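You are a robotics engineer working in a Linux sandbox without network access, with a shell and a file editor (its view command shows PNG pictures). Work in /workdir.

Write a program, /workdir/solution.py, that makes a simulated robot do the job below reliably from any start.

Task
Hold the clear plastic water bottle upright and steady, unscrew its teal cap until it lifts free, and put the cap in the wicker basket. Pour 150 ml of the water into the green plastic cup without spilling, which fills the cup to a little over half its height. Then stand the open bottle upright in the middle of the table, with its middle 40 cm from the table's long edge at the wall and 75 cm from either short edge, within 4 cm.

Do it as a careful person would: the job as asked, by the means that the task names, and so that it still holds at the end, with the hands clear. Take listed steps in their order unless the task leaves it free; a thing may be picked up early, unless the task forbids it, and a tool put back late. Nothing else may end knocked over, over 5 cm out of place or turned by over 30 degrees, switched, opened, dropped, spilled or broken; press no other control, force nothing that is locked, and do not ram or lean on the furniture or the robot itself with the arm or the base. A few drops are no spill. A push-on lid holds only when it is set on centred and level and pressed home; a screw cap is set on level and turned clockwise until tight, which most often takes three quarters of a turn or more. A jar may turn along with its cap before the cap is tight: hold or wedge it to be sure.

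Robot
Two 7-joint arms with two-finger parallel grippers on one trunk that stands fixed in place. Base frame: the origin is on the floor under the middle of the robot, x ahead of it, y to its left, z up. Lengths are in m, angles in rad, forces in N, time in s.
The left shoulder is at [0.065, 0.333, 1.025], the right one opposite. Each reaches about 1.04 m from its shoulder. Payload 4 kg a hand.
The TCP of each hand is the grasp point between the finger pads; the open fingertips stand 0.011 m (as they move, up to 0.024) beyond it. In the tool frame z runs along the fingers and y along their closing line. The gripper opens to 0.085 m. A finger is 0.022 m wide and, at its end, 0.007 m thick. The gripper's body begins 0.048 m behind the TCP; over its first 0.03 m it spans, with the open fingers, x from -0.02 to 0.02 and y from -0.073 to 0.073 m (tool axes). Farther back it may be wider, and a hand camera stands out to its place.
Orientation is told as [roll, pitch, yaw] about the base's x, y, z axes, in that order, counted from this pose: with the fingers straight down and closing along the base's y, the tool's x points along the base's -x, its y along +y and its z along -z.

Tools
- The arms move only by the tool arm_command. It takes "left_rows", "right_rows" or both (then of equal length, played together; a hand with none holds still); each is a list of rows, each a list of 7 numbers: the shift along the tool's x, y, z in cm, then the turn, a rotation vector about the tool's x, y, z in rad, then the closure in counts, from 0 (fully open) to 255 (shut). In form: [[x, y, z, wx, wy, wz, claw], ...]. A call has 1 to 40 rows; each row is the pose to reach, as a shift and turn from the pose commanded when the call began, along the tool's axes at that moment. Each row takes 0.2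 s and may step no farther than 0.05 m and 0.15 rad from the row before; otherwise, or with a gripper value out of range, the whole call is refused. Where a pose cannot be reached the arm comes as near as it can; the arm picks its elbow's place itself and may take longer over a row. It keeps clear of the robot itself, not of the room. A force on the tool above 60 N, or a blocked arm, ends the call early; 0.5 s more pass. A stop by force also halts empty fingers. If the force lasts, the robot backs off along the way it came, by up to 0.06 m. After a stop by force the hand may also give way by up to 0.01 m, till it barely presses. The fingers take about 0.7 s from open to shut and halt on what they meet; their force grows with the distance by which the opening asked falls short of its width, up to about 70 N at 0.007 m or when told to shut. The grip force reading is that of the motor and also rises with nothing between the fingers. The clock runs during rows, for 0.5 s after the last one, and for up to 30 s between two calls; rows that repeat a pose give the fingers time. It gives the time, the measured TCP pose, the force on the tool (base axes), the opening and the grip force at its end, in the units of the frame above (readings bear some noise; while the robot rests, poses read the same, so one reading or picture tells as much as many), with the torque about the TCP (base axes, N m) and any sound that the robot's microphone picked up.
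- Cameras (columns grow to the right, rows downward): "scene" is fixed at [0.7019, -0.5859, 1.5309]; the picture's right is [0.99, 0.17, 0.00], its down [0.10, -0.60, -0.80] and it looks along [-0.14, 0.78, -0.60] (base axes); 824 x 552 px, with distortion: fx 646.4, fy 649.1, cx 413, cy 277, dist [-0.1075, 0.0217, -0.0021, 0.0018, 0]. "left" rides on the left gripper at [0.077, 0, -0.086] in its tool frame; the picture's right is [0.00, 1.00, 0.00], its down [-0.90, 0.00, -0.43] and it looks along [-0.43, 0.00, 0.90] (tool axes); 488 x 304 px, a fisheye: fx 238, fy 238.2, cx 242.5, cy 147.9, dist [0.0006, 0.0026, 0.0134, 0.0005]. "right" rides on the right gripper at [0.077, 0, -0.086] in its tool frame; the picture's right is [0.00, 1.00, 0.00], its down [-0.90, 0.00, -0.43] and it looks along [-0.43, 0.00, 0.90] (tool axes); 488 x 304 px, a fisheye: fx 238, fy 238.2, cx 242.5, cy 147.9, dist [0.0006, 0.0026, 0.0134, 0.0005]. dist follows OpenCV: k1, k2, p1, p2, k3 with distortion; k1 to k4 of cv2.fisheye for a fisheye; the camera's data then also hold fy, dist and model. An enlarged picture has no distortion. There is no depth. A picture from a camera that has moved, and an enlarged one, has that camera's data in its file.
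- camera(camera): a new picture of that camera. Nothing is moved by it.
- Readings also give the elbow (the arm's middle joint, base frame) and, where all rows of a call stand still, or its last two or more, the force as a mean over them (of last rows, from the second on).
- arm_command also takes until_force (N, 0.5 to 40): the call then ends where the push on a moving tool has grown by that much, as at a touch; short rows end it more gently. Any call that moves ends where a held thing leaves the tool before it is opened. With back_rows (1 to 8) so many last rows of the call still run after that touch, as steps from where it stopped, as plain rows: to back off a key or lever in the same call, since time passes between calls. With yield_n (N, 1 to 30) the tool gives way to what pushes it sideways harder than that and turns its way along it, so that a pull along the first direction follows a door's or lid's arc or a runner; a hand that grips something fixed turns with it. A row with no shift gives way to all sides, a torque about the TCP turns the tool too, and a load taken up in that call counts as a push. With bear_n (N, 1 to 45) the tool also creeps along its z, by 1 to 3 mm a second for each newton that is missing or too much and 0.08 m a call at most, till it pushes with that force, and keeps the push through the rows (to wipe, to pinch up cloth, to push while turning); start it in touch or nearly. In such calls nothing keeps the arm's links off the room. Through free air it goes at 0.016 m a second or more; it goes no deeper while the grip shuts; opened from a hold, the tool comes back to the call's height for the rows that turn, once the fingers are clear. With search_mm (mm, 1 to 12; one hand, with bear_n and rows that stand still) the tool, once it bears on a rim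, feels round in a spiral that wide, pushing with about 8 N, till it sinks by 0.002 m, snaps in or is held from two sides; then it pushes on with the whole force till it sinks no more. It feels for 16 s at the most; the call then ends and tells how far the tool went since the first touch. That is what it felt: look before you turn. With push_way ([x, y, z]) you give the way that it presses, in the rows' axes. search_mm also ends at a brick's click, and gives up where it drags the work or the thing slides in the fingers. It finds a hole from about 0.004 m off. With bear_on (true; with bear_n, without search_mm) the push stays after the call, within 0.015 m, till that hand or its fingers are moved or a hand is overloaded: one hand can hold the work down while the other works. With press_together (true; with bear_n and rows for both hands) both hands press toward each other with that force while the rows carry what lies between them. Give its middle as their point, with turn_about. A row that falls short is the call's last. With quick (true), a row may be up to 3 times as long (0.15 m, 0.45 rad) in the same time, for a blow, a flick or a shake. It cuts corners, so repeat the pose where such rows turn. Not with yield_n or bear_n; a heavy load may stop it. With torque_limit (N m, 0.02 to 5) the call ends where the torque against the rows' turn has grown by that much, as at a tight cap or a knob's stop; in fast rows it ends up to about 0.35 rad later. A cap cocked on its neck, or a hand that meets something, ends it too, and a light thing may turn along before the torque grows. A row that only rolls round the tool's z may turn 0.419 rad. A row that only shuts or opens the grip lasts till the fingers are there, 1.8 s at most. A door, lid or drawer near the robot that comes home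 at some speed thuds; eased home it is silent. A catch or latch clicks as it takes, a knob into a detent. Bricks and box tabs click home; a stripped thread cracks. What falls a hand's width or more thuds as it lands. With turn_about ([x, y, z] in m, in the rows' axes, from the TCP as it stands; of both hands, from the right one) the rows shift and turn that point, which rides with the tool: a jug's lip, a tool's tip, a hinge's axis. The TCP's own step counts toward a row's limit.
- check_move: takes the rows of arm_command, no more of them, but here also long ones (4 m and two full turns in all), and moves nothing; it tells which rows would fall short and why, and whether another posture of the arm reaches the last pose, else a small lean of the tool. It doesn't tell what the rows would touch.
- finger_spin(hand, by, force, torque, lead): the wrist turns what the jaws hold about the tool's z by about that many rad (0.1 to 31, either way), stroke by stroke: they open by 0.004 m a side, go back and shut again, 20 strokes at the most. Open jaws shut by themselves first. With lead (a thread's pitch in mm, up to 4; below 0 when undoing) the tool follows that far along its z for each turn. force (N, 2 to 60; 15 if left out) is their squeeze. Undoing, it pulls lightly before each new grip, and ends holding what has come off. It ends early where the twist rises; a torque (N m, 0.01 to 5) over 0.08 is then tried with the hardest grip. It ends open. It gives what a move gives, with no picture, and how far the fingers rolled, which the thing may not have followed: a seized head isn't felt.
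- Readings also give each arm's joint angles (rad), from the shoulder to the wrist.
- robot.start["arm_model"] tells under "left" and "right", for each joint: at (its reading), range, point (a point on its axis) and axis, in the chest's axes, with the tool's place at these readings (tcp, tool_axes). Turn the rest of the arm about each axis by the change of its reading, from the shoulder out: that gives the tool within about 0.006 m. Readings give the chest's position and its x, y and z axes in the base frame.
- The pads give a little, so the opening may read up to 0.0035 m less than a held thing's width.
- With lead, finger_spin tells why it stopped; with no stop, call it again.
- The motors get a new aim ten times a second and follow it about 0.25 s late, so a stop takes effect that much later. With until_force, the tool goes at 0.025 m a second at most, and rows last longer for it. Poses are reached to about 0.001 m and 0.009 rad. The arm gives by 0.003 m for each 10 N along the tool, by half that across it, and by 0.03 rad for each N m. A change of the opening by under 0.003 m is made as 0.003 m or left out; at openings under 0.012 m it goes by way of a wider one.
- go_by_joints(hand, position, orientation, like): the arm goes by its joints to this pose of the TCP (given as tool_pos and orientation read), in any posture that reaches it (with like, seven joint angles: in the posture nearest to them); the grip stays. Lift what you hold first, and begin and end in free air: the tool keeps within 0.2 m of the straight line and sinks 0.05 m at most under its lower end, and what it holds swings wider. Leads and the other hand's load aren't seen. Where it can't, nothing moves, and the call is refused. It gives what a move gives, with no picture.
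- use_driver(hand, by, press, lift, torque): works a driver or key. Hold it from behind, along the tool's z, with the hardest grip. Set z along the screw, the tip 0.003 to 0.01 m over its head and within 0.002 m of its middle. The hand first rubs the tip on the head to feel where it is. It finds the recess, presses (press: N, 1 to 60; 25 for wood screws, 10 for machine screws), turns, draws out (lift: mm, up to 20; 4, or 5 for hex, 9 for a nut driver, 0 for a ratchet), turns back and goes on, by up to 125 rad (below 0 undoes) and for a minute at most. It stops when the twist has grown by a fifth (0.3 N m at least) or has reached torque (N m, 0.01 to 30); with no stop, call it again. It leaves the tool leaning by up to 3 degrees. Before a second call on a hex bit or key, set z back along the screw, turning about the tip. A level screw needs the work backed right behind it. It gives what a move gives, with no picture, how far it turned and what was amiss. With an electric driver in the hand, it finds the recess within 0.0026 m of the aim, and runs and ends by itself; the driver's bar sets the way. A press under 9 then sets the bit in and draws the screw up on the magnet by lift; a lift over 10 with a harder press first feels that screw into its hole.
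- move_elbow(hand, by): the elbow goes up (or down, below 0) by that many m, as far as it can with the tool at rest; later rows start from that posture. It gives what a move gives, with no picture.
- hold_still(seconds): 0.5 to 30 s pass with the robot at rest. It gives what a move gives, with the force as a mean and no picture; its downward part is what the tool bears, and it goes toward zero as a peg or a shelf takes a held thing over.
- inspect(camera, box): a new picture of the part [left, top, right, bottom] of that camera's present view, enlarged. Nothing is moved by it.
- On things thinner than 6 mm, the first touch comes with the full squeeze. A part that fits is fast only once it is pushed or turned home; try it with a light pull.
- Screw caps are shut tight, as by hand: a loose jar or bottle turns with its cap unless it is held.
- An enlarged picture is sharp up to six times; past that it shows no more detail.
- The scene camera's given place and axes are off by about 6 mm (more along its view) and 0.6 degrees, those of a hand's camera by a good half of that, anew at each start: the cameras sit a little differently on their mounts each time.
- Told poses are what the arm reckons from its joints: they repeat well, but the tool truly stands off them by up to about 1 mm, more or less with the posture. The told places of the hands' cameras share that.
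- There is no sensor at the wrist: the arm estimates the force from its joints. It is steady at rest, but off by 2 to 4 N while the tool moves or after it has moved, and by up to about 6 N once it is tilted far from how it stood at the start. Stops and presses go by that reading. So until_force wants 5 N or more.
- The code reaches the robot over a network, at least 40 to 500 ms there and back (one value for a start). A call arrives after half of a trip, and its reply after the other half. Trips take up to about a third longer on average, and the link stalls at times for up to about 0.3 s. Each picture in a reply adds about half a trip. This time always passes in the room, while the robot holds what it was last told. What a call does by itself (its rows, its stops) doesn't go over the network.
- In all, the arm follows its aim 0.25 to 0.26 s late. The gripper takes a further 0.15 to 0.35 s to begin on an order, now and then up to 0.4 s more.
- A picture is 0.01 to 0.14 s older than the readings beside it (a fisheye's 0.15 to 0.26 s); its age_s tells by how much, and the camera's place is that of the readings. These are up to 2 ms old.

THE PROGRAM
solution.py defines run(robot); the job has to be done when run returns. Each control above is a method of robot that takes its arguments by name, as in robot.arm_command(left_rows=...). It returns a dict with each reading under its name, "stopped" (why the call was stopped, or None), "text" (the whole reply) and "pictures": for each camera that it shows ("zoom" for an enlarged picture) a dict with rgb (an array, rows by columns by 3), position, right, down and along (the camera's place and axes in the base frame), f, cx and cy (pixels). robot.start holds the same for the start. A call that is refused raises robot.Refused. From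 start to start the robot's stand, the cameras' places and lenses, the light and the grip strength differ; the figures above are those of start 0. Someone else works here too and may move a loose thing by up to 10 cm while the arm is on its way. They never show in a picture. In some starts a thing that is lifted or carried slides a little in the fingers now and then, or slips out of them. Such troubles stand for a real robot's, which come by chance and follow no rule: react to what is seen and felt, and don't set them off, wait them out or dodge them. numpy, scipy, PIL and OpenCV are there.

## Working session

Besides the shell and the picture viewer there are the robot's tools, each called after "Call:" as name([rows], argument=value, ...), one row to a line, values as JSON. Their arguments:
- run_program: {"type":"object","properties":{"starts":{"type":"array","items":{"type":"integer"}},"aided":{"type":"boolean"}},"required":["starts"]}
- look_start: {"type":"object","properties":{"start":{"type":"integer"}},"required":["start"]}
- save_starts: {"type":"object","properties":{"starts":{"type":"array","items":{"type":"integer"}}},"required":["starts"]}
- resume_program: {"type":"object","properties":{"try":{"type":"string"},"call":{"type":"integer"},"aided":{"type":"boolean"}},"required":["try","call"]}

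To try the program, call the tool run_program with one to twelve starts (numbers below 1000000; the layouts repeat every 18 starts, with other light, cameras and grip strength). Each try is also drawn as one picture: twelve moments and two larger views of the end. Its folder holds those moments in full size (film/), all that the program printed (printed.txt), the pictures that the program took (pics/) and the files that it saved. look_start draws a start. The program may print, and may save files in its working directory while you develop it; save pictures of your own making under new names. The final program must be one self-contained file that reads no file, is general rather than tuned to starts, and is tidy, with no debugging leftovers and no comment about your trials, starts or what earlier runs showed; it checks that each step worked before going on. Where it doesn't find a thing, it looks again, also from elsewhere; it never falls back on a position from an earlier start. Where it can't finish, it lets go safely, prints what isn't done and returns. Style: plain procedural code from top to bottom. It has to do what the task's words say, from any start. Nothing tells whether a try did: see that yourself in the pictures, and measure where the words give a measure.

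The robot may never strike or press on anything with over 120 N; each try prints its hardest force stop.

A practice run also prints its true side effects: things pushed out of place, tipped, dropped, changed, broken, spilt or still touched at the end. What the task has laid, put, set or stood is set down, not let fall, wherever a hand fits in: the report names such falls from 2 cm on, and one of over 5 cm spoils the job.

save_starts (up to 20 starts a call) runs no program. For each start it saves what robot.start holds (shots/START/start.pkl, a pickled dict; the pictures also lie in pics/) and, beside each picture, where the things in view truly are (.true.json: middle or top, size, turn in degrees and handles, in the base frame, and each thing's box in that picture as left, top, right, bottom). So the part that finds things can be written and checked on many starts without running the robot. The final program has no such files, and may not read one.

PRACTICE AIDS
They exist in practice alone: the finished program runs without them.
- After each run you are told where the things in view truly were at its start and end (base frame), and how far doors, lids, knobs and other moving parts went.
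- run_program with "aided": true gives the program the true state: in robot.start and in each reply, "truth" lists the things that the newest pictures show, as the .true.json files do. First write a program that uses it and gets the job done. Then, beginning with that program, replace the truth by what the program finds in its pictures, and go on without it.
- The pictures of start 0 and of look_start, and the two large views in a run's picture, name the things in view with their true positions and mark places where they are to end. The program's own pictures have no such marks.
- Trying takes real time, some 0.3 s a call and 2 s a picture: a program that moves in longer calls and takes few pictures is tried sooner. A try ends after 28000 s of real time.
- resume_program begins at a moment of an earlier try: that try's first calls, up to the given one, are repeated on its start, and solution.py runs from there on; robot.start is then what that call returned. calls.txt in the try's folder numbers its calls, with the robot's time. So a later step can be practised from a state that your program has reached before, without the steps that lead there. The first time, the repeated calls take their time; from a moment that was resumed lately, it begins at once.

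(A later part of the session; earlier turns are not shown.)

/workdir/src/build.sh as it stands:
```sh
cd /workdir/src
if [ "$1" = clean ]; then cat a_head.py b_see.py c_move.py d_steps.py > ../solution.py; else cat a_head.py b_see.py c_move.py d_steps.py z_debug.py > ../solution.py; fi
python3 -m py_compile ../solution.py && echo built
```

```bash
cd /workdir; cat src/c_move.py; cat src/z_debug.py
```

```text
# ---------------------------------------------------------------- moving and looking

def reading(hand, name):
    return state['reading'][hand + '_' + name]


def play(robot, hand, rows, **options):
    """Runs rows of shift (m) and turn in the tool's axes. Tells whether a force or torque ended them."""
    rows = [[*(100 * np.array(row[:3], float)).tolist(), *map(float, row[3:]), state['claw'][hand]] for row in rows]
    state['reading'] = robot.arm_command(**{hand + '_rows': rows}, **options)
    stopped = state['reading']['stopped']
    if stopped and 'left the tool' in stopped:
        raise Slipped(f'the {hand} hand lost its hold')
    if stopped and not options:
        raise Stuck(f'the {hand} arm was {stopped}')
    return bool(stopped)


def follow(robot, hand, poses, **options):
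    for first in range(0, len(poses), 40):
        tcp, axes = tool_pose(hand)
        rows = [[*axes.T @ (p - tcp), *Rotation.from_matrix(axes.T @ a).as_rotvec()] for p, a in poses[first:first + 40]]
        if play(robot, hand, rows, **options):
            return True
    return False


def line(start, end, step, turn, ease=True):
    """Poses from start to end, at most step and turn apart."""
    rotation = Rotation.from_matrix(end[1] @ start[1].T).as_rotvec()
    length = max(np.linalg.norm(end[0] - start[0]) / step, np.linalg.norm(rotation) / turn, 0.1)
    shares = np.linspace(0, 1, int(np.ceil(length * (1.5 if ease else 1))) + 1)[1:]
    shares = shares ** 2 * (3 - 2 * shares) if ease else shares
    return [(start[0] + s * (end[0] - start[0]), turned(rotation, s) @ start[1]) for s in shares]


def move(robot, hand, position, axes=None, step=0.04, turn=0.13, within=0.01):
    start = tool_pose(hand)
    follow(robot, hand, line(start, (position, start[1] if axes is None else axes), step, turn))
    if np.linalg.norm(tool_pose(hand)[0] - position) > within:
        raise Stuck(f'the {hand} hand cannot reach {np.round(position, 2)}')


def rise(robot, hand, height, **options):
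    """Straight up, till the TCP is at least this high over the table."""
    tcp = tool_pose(hand)[0]
    if tcp[2] < state['table'][2] + height - 0.002:
        move(robot, hand, np.r_[tcp[:2], state['table'][2] + height], **options)


def feel_down(robot, hand, way, force):
    """Lowers the hand by this much at most, and tells whether it touched something."""
    tcp, axes = tool_pose(hand)
    return follow(robot, hand, line((tcp, axes), (tcp - way * UP, axes), 0.003, 1, ease=False), until_force=force)


def roll(robot, hand, angle):
    for _ in range(2):
        play(robot, hand, [[0, 0, 0, 0, 0, a] for a in np.linspace(0, angle / 2, 6)[1:]])


def grip(robot, hand, claw):
    """Sets the closure and gives the grip force. Letting go on purpose is no slip."""
    state['claw'][hand] = int(claw)
    state['reading'] = robot.arm_command(**{hand + '_rows': [[0, 0, 0, 0, 0, 0, int(claw)]] * 2})
    return reading(hand, 'gripper_force')


def wait(robot, seconds):
    state['reading'] = robot.hold_still(seconds=seconds)


def change_posture(robot, hand, position, axes, like):
    with warnings.catch_warnings():
        warnings.simplefilter('ignore')
        orientation = Rotation.from_matrix(axes @ FINGERS_DOWN).as_euler('xyz')
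    state['reading'] = robot.go_by_joints(hand=hand, position=np.array(position, float).tolist(),
                                          orientation=orientation.tolist(), like=like)
    if state['reading']['stopped']:
        error = Slipped if 'left the tool' in state['reading']['stopped'] else Stuck
        raise error(f"the {hand} arm was {state['reading']['stopped']}")


def corrected(pic, camera):
    if camera not in state['mount']:
        return pic
    return dict(pic, position=np.array(pic['position']) + tool_pose(camera)[1] @ state['mount'][camera])


def look(robot, camera):
    return corrected(robot.camera(camera=camera)['pictures'][camera], camera)


def zoom(robot, camera, pic, point, half):
    """An enlarged picture of what lies within half of this point, as pic shows it."""
    size = np.array(pic['rgb'].shape[1::-1])
    reach = min(half * pic['f'] / np.linalg.norm(point - pic['position']), size[1] / 2)
    middle = np.clip(pixels(pic, point), reach, size - reach)
    reply = robot.inspect(camera=camera, box=[int(v) for v in (*middle - reach, *middle + reach)])
    return corrected(reply['pictures']['zoom'], camera)


def survey_view(robot, aside=0.0):
    """Takes the left hand up to where its camera overlooks the table, and gives the picture."""
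    if 'table' in state:
        rise(robot, 'left', 0.33, within=0.1)
    eye = np.array([0.40, 0.2 + aside, 1.44])
    change_posture(robot, 'left', *viewing_pose(eye, eye + [0.32, -aside / 2, -0.65], np.array([1.0, 0, 1])),
                   like=[0.5, -0.3, -0.1, 1.6, 0.3, 1.2, -0.6])
    return look(robot, 'left')


def search(robot, name, find, pic, near=None):
    """Finds a thing in this picture; failing that, in new ones from other places."""
    found = find(pic, near)
    for aside in (0.0, 0.12, -0.12):
        if found is None:
            found = find(survey_view(robot, aside))
        if found is None and aside == 0:
            found = find(look(robot, 'scene'))
    if found is None:
        raise Stuck(f'the {name} is nowhere to be seen')
    return found


# ---------------------------------------------------------------- where there is room

def in_basket(points):
    """Places in the basket's own axes."""
    return (points - state['basket'][:3]) @ turned(UP, state['basket'][3])


def room_for_hand(feet, along):
    """The gap to cup and basket of the right hand that holds the bottle at these feet, its fingers along."""
    room = np.inf
    for back, radius in ((0.0, 0.058), (0.04, 0.073), (0.1, 0.073), (0.16, 0.073), (0.24, 0.055), (0.32, 0.055)):
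        points = feet - back * along
        beyond = abs(in_basket(points)[..., :2]) - BASKET_HALF
        to_basket = np.linalg.norm(np.maximum(beyond, 0), axis=-1) + np.minimum(beyond.max(-1), 0)
        room = np.minimum(room, np.minimum(to_basket, apart(points, state['cup']) - RIM_RADIUS) - radius)
    return room


def right_reaches(feet, along):
    wrist = apart(feet - WRIST_TO_TCP * along, SHOULDERS['right'])
    return (wrist > 0.275) & (wrist < 0.69)


def left_reaches(points):
    """Whether the left hand gets there with its fingers straight down."""
    return np.linalg.norm(points + WRIST_TO_TCP * UP - SHOULDERS['left'], axis=-1) < 0.693


def best_hold(feet, cost):
    """Of these places for the bottle, the best one, and the way that the right fingers point there."""
    yaws = np.radians(np.arange(-40, 71, 5))
    feet, along = feet[:, None], heading(yaws)
    total = cost[:, None] + 0.03 * abs(yaws - 0.3) - 3 * np.minimum(room_for_hand(feet, along), 0.03)
    total += ~(right_reaches(feet, along) & right_reaches(feet - 0.12 * along, along))
    place, yaw = np.unravel_index(total.argmin(), total.shape)
    return feet[place, 0], along[yaw]




# ---- debug harness (not part of the program)
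import pickle as _pk, time as _time
np.set_printoptions(precision=4, suppress=True, linewidth=200)
_T = {}
_print = print
_LOG = open('log.txt', 'w')
def _log(*a):
    _print(*a, file=_LOG, flush=True)
_N = [0]
def _truth(r):
    for t in r.get('truth', []) or []:
        if t['name'] in ('water bottle', 'plastic cup', 'wicker basket') or (t['name'] == 'bottle cap' and abs(t['size'][0] - 0.033) < 0.002 and abs(t['size'][2] - 0.016) < 0.002):
            old = _T.get(t['name'])
            if old and t['name'] in ('plastic cup', 'wicker basket') and np.linalg.norm(np.subtract(old['centre'], t['centre'])) > 0.003:
                _log('   !!MOVED', t['name'], old['centre'], t['centre'], t['yaw']); print('!!MOVED', t['name'], _N[0])
            _T[t['name']] = t
def _tr():
    if 'water bottle' not in _T: return ''
    b = _T['water bottle']; p, R = tool_pose('right')
    return f" B={b['centre']} tilt={b['tilt']} yaw={b['yaw']} inR={np.round(1000 * R.T @ (np.array(b['centre']) - p))} cap={_T.get('bottle cap', {}).get('centre')}"
class _Robot:
    def __init__(s, r): s.r = r; s.start = r.start; s.Refused = r.Refused
    def __getattr__(s, n):
        def call(**k):
            r = getattr(s.r, n)(**k); _truth(r); _N[0] += 1
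            heard = [l for l in r['text'].split('\n') if l.startswith('heard')]
            if n in ('arm_command', 'go_by_joints', 'hold_still'):
                h = 'left' if 'left_rows' in k or k.get('hand') == 'left' else 'right'
                state['reading'] = r
                _log(f"  #{_N[0]} {r['time_s']} {n[:3]} {h[0]} n={len(k.get(h + '_rows', []))} p={r[h + '_tool_pos']} c={state['claw'][h]} w={r[h + '_gripper_width']} g={r[h + '_gripper_force']} F={r.get(h + '_mean force', r[h + '_ft_force'])} Mz={r[h + '_moment'][2]} q={np.round(r[h + '_joint angles'], 1).tolist()}{_tr()}", heard or '', (r['stopped'] or '')[:75])
            return r
        return call
def _wrap(name, save=False):
    f = globals()[name]
    def g(*a, **k):
        t = _time.process_time()
        if not save: _log(f'>> {name}')
        out = f(*a, **k)
        if save:
            _log(f'  #{_N[0]} {name} -> {out} cpu={_time.process_time() - t:.2f}')
            _pk.dump({'args': a, 'kw': k, 'out': out, 'state': {x: y for x, y in state.items() if x != 'reading'}, 'reading': {x: y for x, y in state['reading'].items() if x not in ('pictures', 'arm_model')}, 'truth': dict(_T)}, open(f'd_{_N[0]:03d}_{name}.pkl', 'wb'))
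        return out
    g.__name__ = name
    globals()[name] = g
for _n in ('mount_error', 'find_table', 'find_bottle', 'find_cap', 'find_cup', 'find_basket', 'fit_label', 'fit_cap', 'fit_rim', 'fit_ring', 'water_in_cup'): _wrap(_n, True)
for _n in ('survey', 'take_bottle', 'approach_bottle', 'carry_bottle', 'set_bottle_down', 'sight_cap', 'twist_cap_off', 'stow_cap', 'line_up_with_cup', 'stand_upright', 'pour', 'stand_bottle_in_the_middle', 'pick_up_cap'):
    if _n in globals(): _wrap(_n)
_run = run
def run(robot):
    _T.clear(); _N[0] = 0; _truth(robot.start)
    _run(_Robot(robot))
    print('END', {k: v for k, v in state.items() if k in ('poured', 'table', 'bottle', 'cup')})
```

```bash
cd /workdir; cat src/d_steps.py
```

```text
# ---------------------------------------------------------------- the table and what is on it

def survey(robot):
    """Checks the hands' cameras against their fingers, then finds the table, bottle, cup and basket."""
    for hand in ('left', 'right'):
        if reading(hand, 'gripper_width') < 0.083:
            grip(robot, hand, 0)
        error = mount_error(look(robot, hand), hand)
        if error is None:
            roll(robot, hand, -0.8)
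            error = mount_error(look(robot, hand), hand)
        state['mount'][hand] = np.zeros(3) if error is None else error
    for aside in (0.0, -0.12, 0.12):
        pic = survey_view(robot, aside)
        table = find_table(pic)
        if table is not None:
            break
    else:
        raise Stuck('the edges of the table are nowhere to be seen')
    state['table'] = table
    for name, find in (('bottle', find_bottle), ('cup', find_cup), ('basket', find_basket)):
        state[name] = search(robot, name, find, pic)
    change_posture(robot, 'right', [0.49, 0.0, table[2] + 0.37], frame(heading(0.2), UP),
                   like=[0.6, 0.4, -0.4, 2.4, -0.6, -1.4, 0.3])


# ---------------------------------------------------------------- holding and carrying the bottle

def holds_bottle():
    return reading('right', 'gripper_force') > 3 and reading('right', 'gripper_width') > 0.055


def squeeze_bottle(robot, wanted=19.5):
    """Closes on the thin bottle firmly, but short of crushing it.

    Every try starts from well open, because the fingers overshoot on small changes of closure.
    """
    claw = 66
    force = grip(robot, 'right', claw)
    for _ in range(3):
        if abs(force - wanted) < 2:
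            break
        claw += int(np.clip(round((wanted - force) / 1.45), -8, 10))
        grip(robot, 'right', 35)
        force = grip(robot, 'right', claw)
    if not holds_bottle():
        raise Slipped('the right hand closed on nothing')
    state['ring'] = np.array([RING_HEIGHT - GRIP_HEIGHT, 0, 0])


def centre_on_bottle(robot):
    """Puts the open right hand exactly round the bottle that stands between its fingers, if it does."""
    tcp, axes = tool_pose('right')
    foot, score = fit_label(look(robot, 'right'), np.r_[tcp[:2], state['table'][2]])
    if score < 0.03 or abs(foot[2] - state['table'][2]) > 0.008:
        return False
    state['bottle'] = np.r_[foot[:2], state['table'][2]]
    move(robot, 'right', state['bottle'] + GRIP_HEIGHT * UP, frame(axes[:, 2] * [1, 1, 0], UP), step=0.01)
    return True


def approach_bottle(robot):
    """Brings the open right hand round the bottle, looking on the way. Gives up if the bottle has moved."""
    foot, along = best_hold(state['bottle'][None], np.zeros(1))
    axes = frame(along, UP)
    rise(robot, 'right', 0.32, within=0.05)
    move(robot, 'right', foot - 0.12 * along + 0.32 * UP, axes, within=0.04)
    for back, height in ((0.12, 0.17), (0.07, GRIP_HEIGHT)):
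        move(robot, 'right', foot - back * along + height * UP, axes, within=0.04)
        pic = look(robot, 'right')
        state['bottle'] = search(robot, 'bottle', find_bottle, pic, foot)
        seen, score = fit_label(pic, state['bottle'])
        if apart(state['bottle'], foot) > 0.03 or score < 0.025:
            return False
        foot = state['bottle'] = seen
        state['cup'] = next(c for c in (find_cup(pic, state['cup']), state['cup']) if c is not None)
    state['table'][2] = foot[2]
    move(robot, 'right', foot - 0.06 * along + GRIP_HEIGHT * UP, step=0.015)
    move(robot, 'right', foot + GRIP_HEIGHT * UP, step=0.015)
    return True


def take_bottle(robot):
    """Grips the standing bottle anew with the right hand, which may be round it already."""
    grip(robot, 'right', 0)
    near = apart(tool_pose('right')[0], state['bottle']) < 0.02
    for _ in range(5):
        if (near or approach_bottle(robot)) and centre_on_bottle(robot):
            return squeeze_bottle(robot)
        near = False
    raise Stuck('the right hand did not get round the bottle')


def carry_bottle(robot, foot, along):
    """Carries the bottle upright to over this place: just clear of the table, or over cup and basket."""
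    start, end = tool_pose('right'), (foot + GRIP_HEIGHT * UP, frame(along, UP))
    free = all(room_for_hand(p, a[:, 2]) > 0.01 for p, a in line(start, end, 0.02, 0.1))
    lift = 0.02 if free else BASKET_HEIGHT + 0.035
    rise(robot, 'right', GRIP_HEIGHT + lift, step=0.02, within=0.03)
    move(robot, 'right', end[0] + lift * UP, end[1], step=0.025, turn=0.08, within=0.03)
    if not holds_bottle():
        raise Slipped('the bottle has left the right hand')


def set_bottle_down(robot):
    tcp = tool_pose('right')[0]
    foot = np.r_[tcp[:2], state['table'][2]]
    if tcp[2] > foot[2] + GRIP_HEIGHT + 0.05:
        move(robot, 'right', foot + (GRIP_HEIGHT + 0.045) * UP, step=0.02)
    if not feel_down(robot, 'right', tool_pose('right')[0][2] - foot[2] - GRIP_HEIGHT + 0.02, 5):
        raise Stuck('the bottle did not meet the table')
    state['bottle'] = foot


# ---------------------------------------------------------------- the cap

def holds_cap():
    return state['claw']['left'] == 255 and 0.012 < reading('left', 'gripper_width') < 0.04


def left_hand_over_table(robot):
    """Readies the left hand, fingers down, with its wrist in the middle of its travel."""
    rise(robot, 'left', 0.33, within=0.1)
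    change_posture(robot, 'left', [0.45, 0.25, state['table'][2] + 0.42], frame(-UP, heading(0.0)),
                   like=[0.6, 0.3, 0.45, 1.1, -0.15, 1.8, -0.25])


def bring_bottle_in_reach(robot):
    """Stands the bottle, in the right hand, where the left hand can come down on its cap."""
    if not holds_bottle():
        take_bottle(robot)
    if left_reaches(state['bottle'] + (CAP_TOP + 0.06) * UP):
        return
    feet = places(None, 0.01)
    feet = feet[left_reaches(feet + (CAP_TOP + 0.068) * UP) & (feet[:, 0] > state['table'][0] - TABLE_DEPTH / 2 + 0.11)]
    carry_bottle(robot, *best_hold(feet, apart(feet, state['bottle'])))
    set_bottle_down(robot)
    take_bottle(robot)


def sight_cap(robot):
    """The top of the cap, seen from above from two opposite sides; the wrist is then wound up for the turn."""
    top = state['bottle'] + CAP_TOP * UP
    left_hand_over_table(robot)
    move(robot, 'left', top + 0.06 * UP, within=0.02)
    seen = []
    for turn in (0, np.pi):
        if turn:
            roll(robot, 'left', turn)
        top, score = fit_cap(zoom(robot, 'left', look(robot, 'left'), top, 0.04), top)
        if score < 0.12:
            return None
        seen.append(top)
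    return np.mean(seen, 0)


def twist_cap_off(robot, top, press):
    """Grips the cap and gives it most of a turn. Tells whether it then lifts free."""
    axes = frame(-UP, tool_pose('left')[1][:, 0])
    grip(robot, 'left', 100)
    move(robot, 'left', top + 0.03 * UP, axes, step=0.01)
    move(robot, 'left', top + 0.01 * UP, axes, step=0.005)
    grip(robot, 'left', 255)
    if not holds_cap():
        return False
    play(robot, 'left', [[0, 0, press, 0, 0, 0]] * 2)
    slack = reading('left', 'moment')[2]
    play(robot, 'left', [[0, 0, 0, 0, 0, -a] for a in np.linspace(0.04, 0.56, 14)])
    if abs(reading('left', 'moment')[2] - slack) > 0.42:
        return False
    play(robot, 'left', [[0, 0, -press, 0, 0, 0]])
    for _ in range(2):
        play(robot, 'left', [[0, 0, -0.004 * a / (2 * np.pi), 0, 0, -a] for a in np.linspace(0.2, 2.6, 13)])
    if not play(robot, 'left', [[0, 0, -z, 0, 0, 0] for z in np.linspace(0.002, 0.014, 7)], until_force=9):
        return holds_cap()
    return False


def unscrew_cap(robot):
    """Takes the cap off while the right hand holds the bottle. Pressing down helps to keep the bottle from turning."""
    for press in (0.003, 0.005, 0.005, 0.007):
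        bring_bottle_in_reach(robot)
        top = sight_cap(robot)
        if top is not None and twist_cap_off(robot, top, press):
            state['capped'] = False
            rise(robot, 'left', CAP_TOP + 0.06, step=0.015, within=0.03)
            return roll(robot, 'left', 2.6)
        grip(robot, 'left', 0)
        rise(robot, 'left', CAP_TOP + 0.06, within=0.03)
        take_bottle(robot)
    raise Stuck('the cap does not come off')


def come_over_basket(robot):
    """Brings the left hand down to just over the basket's rim, looking on the way. Gives up if the basket has moved."""
    for height in (0.29, 0.17):
        foot, lengthwise = state['basket'][:3], heading(state['basket'][3])
        move(robot, 'left', foot - 0.04 * lengthwise + height * UP, frame(-UP, lengthwise), within=0.03)
        state['basket'] = search(robot, 'basket', find_basket, look(robot, 'left'), foot)
        if apart(state['basket'][:3], foot) > 0.025 or apart(tool_pose('left')[0], foot) > 0.08:
            return False
    return True


def lay_cap_in_basket(robot):
    """Sets the held cap down on the basket's floor."""
    for _ in range(4):
        rise(robot, 'left', 0.29, within=0.03)
        if come_over_basket(robot):
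            break
    else:
        raise Stuck('the basket does not stay in place')
    move(robot, 'left', np.r_[tool_pose('left')[0][:2], state['table'][2] + 0.06], step=0.02)
    if not feel_down(robot, 'left', 0.05, 6):
        raise Stuck("the cap did not meet the basket's floor")
    grip(robot, 'left', 110)
    rise(robot, 'left', 0.18, within=0.03)
    grip(robot, 'left', 0)


def stow_cap(robot):
    lay_cap_in_basket(robot)
    cap = find_cap(look(robot, 'left'), state['basket'][:3], 0.018)
    if cap is None or (abs(in_basket(cap)[:2]) > BASKET_HALF).any():
        raise Stuck('the cap is not in the basket')


# ---------------------------------------------------------------- pouring

def pouring_way():
    """The way that the right fingers point while pouring; the bottle's mouth tips to their left."""
    yaws = np.radians(np.arange(-40, 71, 5))
    along = heading(yaws)
    feet = state['cup'] - 0.125 * np.cross(UP, along)
    cost = abs(yaws - 0.25) + 9 * ~(right_reaches(feet, along) & right_reaches(feet - 0.03 * along, along))
    return along[(cost + 9 * (room_for_hand(feet, along) < 0.005)).argmin()]


def watch_cup(robot, along):
    """Sets the left camera opposite the bottle, looking down into the cup. Gives its picture."""
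    toward = turned(UP, np.radians(105)) @ along
    target = state['cup'] + 0.08 * UP
    eye = target + 0.32 * (np.cos(np.radians(59)) * toward + np.sin(np.radians(59)) * UP)
    position, axes = viewing_pose(eye, target, turned(UP, np.radians(-70)) @ toward)
    move(robot, 'left', position + 0.08 * toward + 0.06 * UP, axes, within=0.06)
    move(robot, 'left', position, axes, within=0.04)
    return look(robot, 'left')


def left_hand_aside(robot):
    rise(robot, 'left', 0.3, within=0.1)
    move(robot, 'left', np.array([0.45, 0.33, state['table'][2] + 0.42]), frame(-UP, heading(0.0)), within=0.1)


def beside_cup(along, tilt):
    """The right hand's pose, high beside the cup, with the bottle tipped towards it by this many degrees."""
    return (state['cup'] - 0.125 * np.cross(UP, along) + 0.17 * UP, turned(-along, np.radians(tilt)) @ frame(along, UP))


def pouring_pose(along, rim, tilt):
    """The right hand's pose with the bottle's lip over the cup's middle, and shoulder and foot clear."""
    angle, ahead = np.radians(tilt), np.cross(UP, along)
    axes = turned(-along, angle) @ frame(along, UP)
    over = max(0.015, 0.015 + 0.045 / np.tan(angle), 0.07 + MOUTH_HEIGHT * np.cos(angle) - CUP_HEIGHT)
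    mouth = rim + 0.005 * ahead + over * UP + MOUTH_RADIUS * (np.sin(angle) * UP - np.cos(angle) * ahead)
    return mouth - axes @ (state['ring'] + [MOUTH_HEIGHT - RING_HEIGHT, 0, 0]), axes


def tip(robot, along, rim, tilts):
    follow(robot, 'right', [pouring_pose(along, rim, tilt) for tilt in tilts])


def line_up_with_cup(robot):
    """Brings the tipped bottle over the cup. Gives the fingers' way, the rim and the left camera's picture."""
    for _ in range(4):
        left_hand_aside(robot)
        along, cup = pouring_way(), state['cup']
        carry_bottle(robot, beside_cup(along, 0)[0] - 0.17 * UP, along)
        pic = watch_cup(robot, along)
        state['cup'] = search(robot, 'cup', find_cup, pic, cup)
        if apart(state['cup'], cup) > 0.025:
            continue
        rim, fit = fit_rim(zoom(robot, 'left', pic, state['cup'] + 0.11 * UP, 0.07), state['cup'] + CUP_HEIGHT * UP)
        state['cup'] = np.r_[rim[:2], state['table'][2]]
        move(robot, 'right', *beside_cup(along, 0), step=0.02, within=0.02)
        move(robot, 'right', *beside_cup(along, 62), turn=0.07)
        ring, score = fit_ring(zoom(robot, 'left', pic, tool_pose('right')[0] + tool_pose('right')[1] @ state['ring'], 0.06))
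        state['ring'] = ring
        move(robot, 'right', *pouring_pose(along, rim, 70), step=0.012, turn=0.04)
        close = zoom(robot, 'left', pic, rim + 0.012 * UP, 0.07)
        state['ring'], score = fit_ring(close)
        again, fit = fit_rim(close, rim)
        if fit > 0.4 and apart(again, rim) < 0.005 and score > 0.03:
            return along, rim, pic
        stand_upright(robot, along)
    raise Stuck('the bottle cannot be lined up with the cup')


def stand_upright(robot, along):
    move(robot, 'right', *beside_cup(along, 62), step=0.012, turn=0.04, within=0.03)
    move(robot, 'right', *beside_cup(along, 0), turn=0.07, within=0.03)


def pour(robot):
    along, rim, pic = line_up_with_cup(robot)
    gauge = lambda: zoom(robot, 'left', pic, rim - 0.005 * UP, 0.055)
    tip(robot, along, rim, np.linspace(70, 75, 5))
    tilt, volume, flow, then = 75, 0.0, 0.0, state['reading']['time_s']
    while tilt < 110:
        close = gauge()
        now = water_in_cup(close, rim)
        period = max(state['reading']['time_s'] - then, 1)
        flow = max((now - volume) / period, 0) if volume else 12.0 * (now > 0)
        volume, then = now, state['reading']['time_s']
        if volume + flow * (0.6 + 1.0 * period) > WANTED_ML - 5:
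            break
        wanted = np.clip((WANTED_ML - volume) / 4, 6, 14)
        tilt += np.clip(0.08 * (wanted - flow) + 0.03 * flow * period, -1.5, 1.0)
        tip(robot, along, rim, [tilt])
    for _ in range(5):
        tip(robot, along, rim, [tilt - 3, tilt - 6, tilt - 7])
        wait(robot, 3)
        volume = water_in_cup(gauge(), rim)
        if volume > WANTED_ML - 5:
            break
        tilt += (WANTED_ML - volume) / 30
        tip(robot, along, rim, [*np.linspace(tilt - 7, tilt, 7)[1:], *[tilt] * 3])
    tip(robot, along, rim, np.linspace(tilt - 7, 70, 8))
    wait(robot, 2)
    stand_upright(robot, along)
    state['poured'] = water_in_cup(gauge(), rim)
    left_hand_aside(robot)


# ---------------------------------------------------------------- the whole job

def stand_bottle_in_the_middle(robot):
    feet = state['table'] + grid(*[np.arange(-0.02, 0.021, 0.01)] * 2, [0.0])
    feet = feet[apart(feet, state['table']) < 0.023]
    foot, along = best_hold(feet, apart(feet, state['table']))
    carry_bottle(robot, foot, along)
    set_bottle_down(robot)
    grip(robot, 'right', 0)
    move(robot, 'right', tool_pose('right')[0] - 0.12 * along, step=0.02, within=0.05)
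    pic = look(robot, 'right')
    state['bottle'] = search(robot, 'bottle', find_bottle, pic, foot)
    rise(robot, 'right', 0.3, within=0.1)


def run(robot):
    state.clear()
    state.update(reading=robot.start, claw={'left': 0, 'right': 0}, mount={}, capped=True)
    try:
        for step in (survey, unscrew_cap, stow_cap, pour, stand_bottle_in_the_middle):
            step(robot)
    except (Stuck, robot.Refused) as why:
        print('Not done:', step.__name__, why)
```

```bash
cd /workdir; sh src/build.sh; cat dev/summ.py; ls runs; cat runs/016_start3/log.txt | cut -c1-260 | head -150
```

```text
built
import sys,re,os
for d in sys.argv[1:]:
    f=d+'/log.txt' if os.path.exists(d+'/log.txt') else d+'/printed.txt'
    L=open(f).read().split('\n'); print('==',d)
    grips=[]; pour=[]; tilt=None; other=[]; steps=[]
    lastc=None
    for l in L:
        m=re.match(r'\s+#(\d+) ([\d.]+) (\w+) (\w) n=(\d+) p=\[(.*?)\] c=(\d+) w=([\d.]+) g=([\d.]+)',l)
        if m:
            t=re.search(r'tilt=(\d+)',l); tilt=t and int(t[1])
            if m[4]=='r':
                c=int(m[7])
                if c!=lastc and c>50: grips.append(f'{c}:{float(m[8])*1000:.1f}/{m[9]}')
                lastc=c
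            if 'heard' in l or ('stopped' in l and 'as much as' not in l): other.append(l[:20]+l[l.find('cap='):])
        m=re.match(r'\s+#(\d+) water_in_cup -> ([\d.]+)',l)
        if m and (float(m[2])>0 or pour): pour.append(f'{tilt}:{float(m[2]):.0f}')
        if l.startswith('>>'): steps.append(l[3:].replace('_bottle','').replace('_with_cup','').replace('_in_the_middle',''))
        m=re.match(r'\s+#(\d+) (fit_ring|fit_rim|fit_cap) -> \(array\(\[(.*?)\]\), np.float\d+\(([\d.]+)',l)
        if m: other.append(f'{m[2][4:]} {m[3].replace(" ","")} {float(m[4]):.2f}')
        if 'MOVED' in l or 'Not done' in l: other.append(l)
    print(' steps',' '.join(steps)); print(' grips',' '.join(grips)); print(' pour',' '.join(pour)); print(' ',' | '.join(other))
002_start0
003_start0
004_start0
005_start0
006_start0
007_start0
008_start0
009_start0
010_start0
011_start1
011_start2
011_start3
012_start1
013_start0
014_start0
015_start0
016_start1
016_start2
016_start3
016_start4
016_start5
016_start6
017_start0cat: runs/016_start3/log.txt: No such file or directory
```

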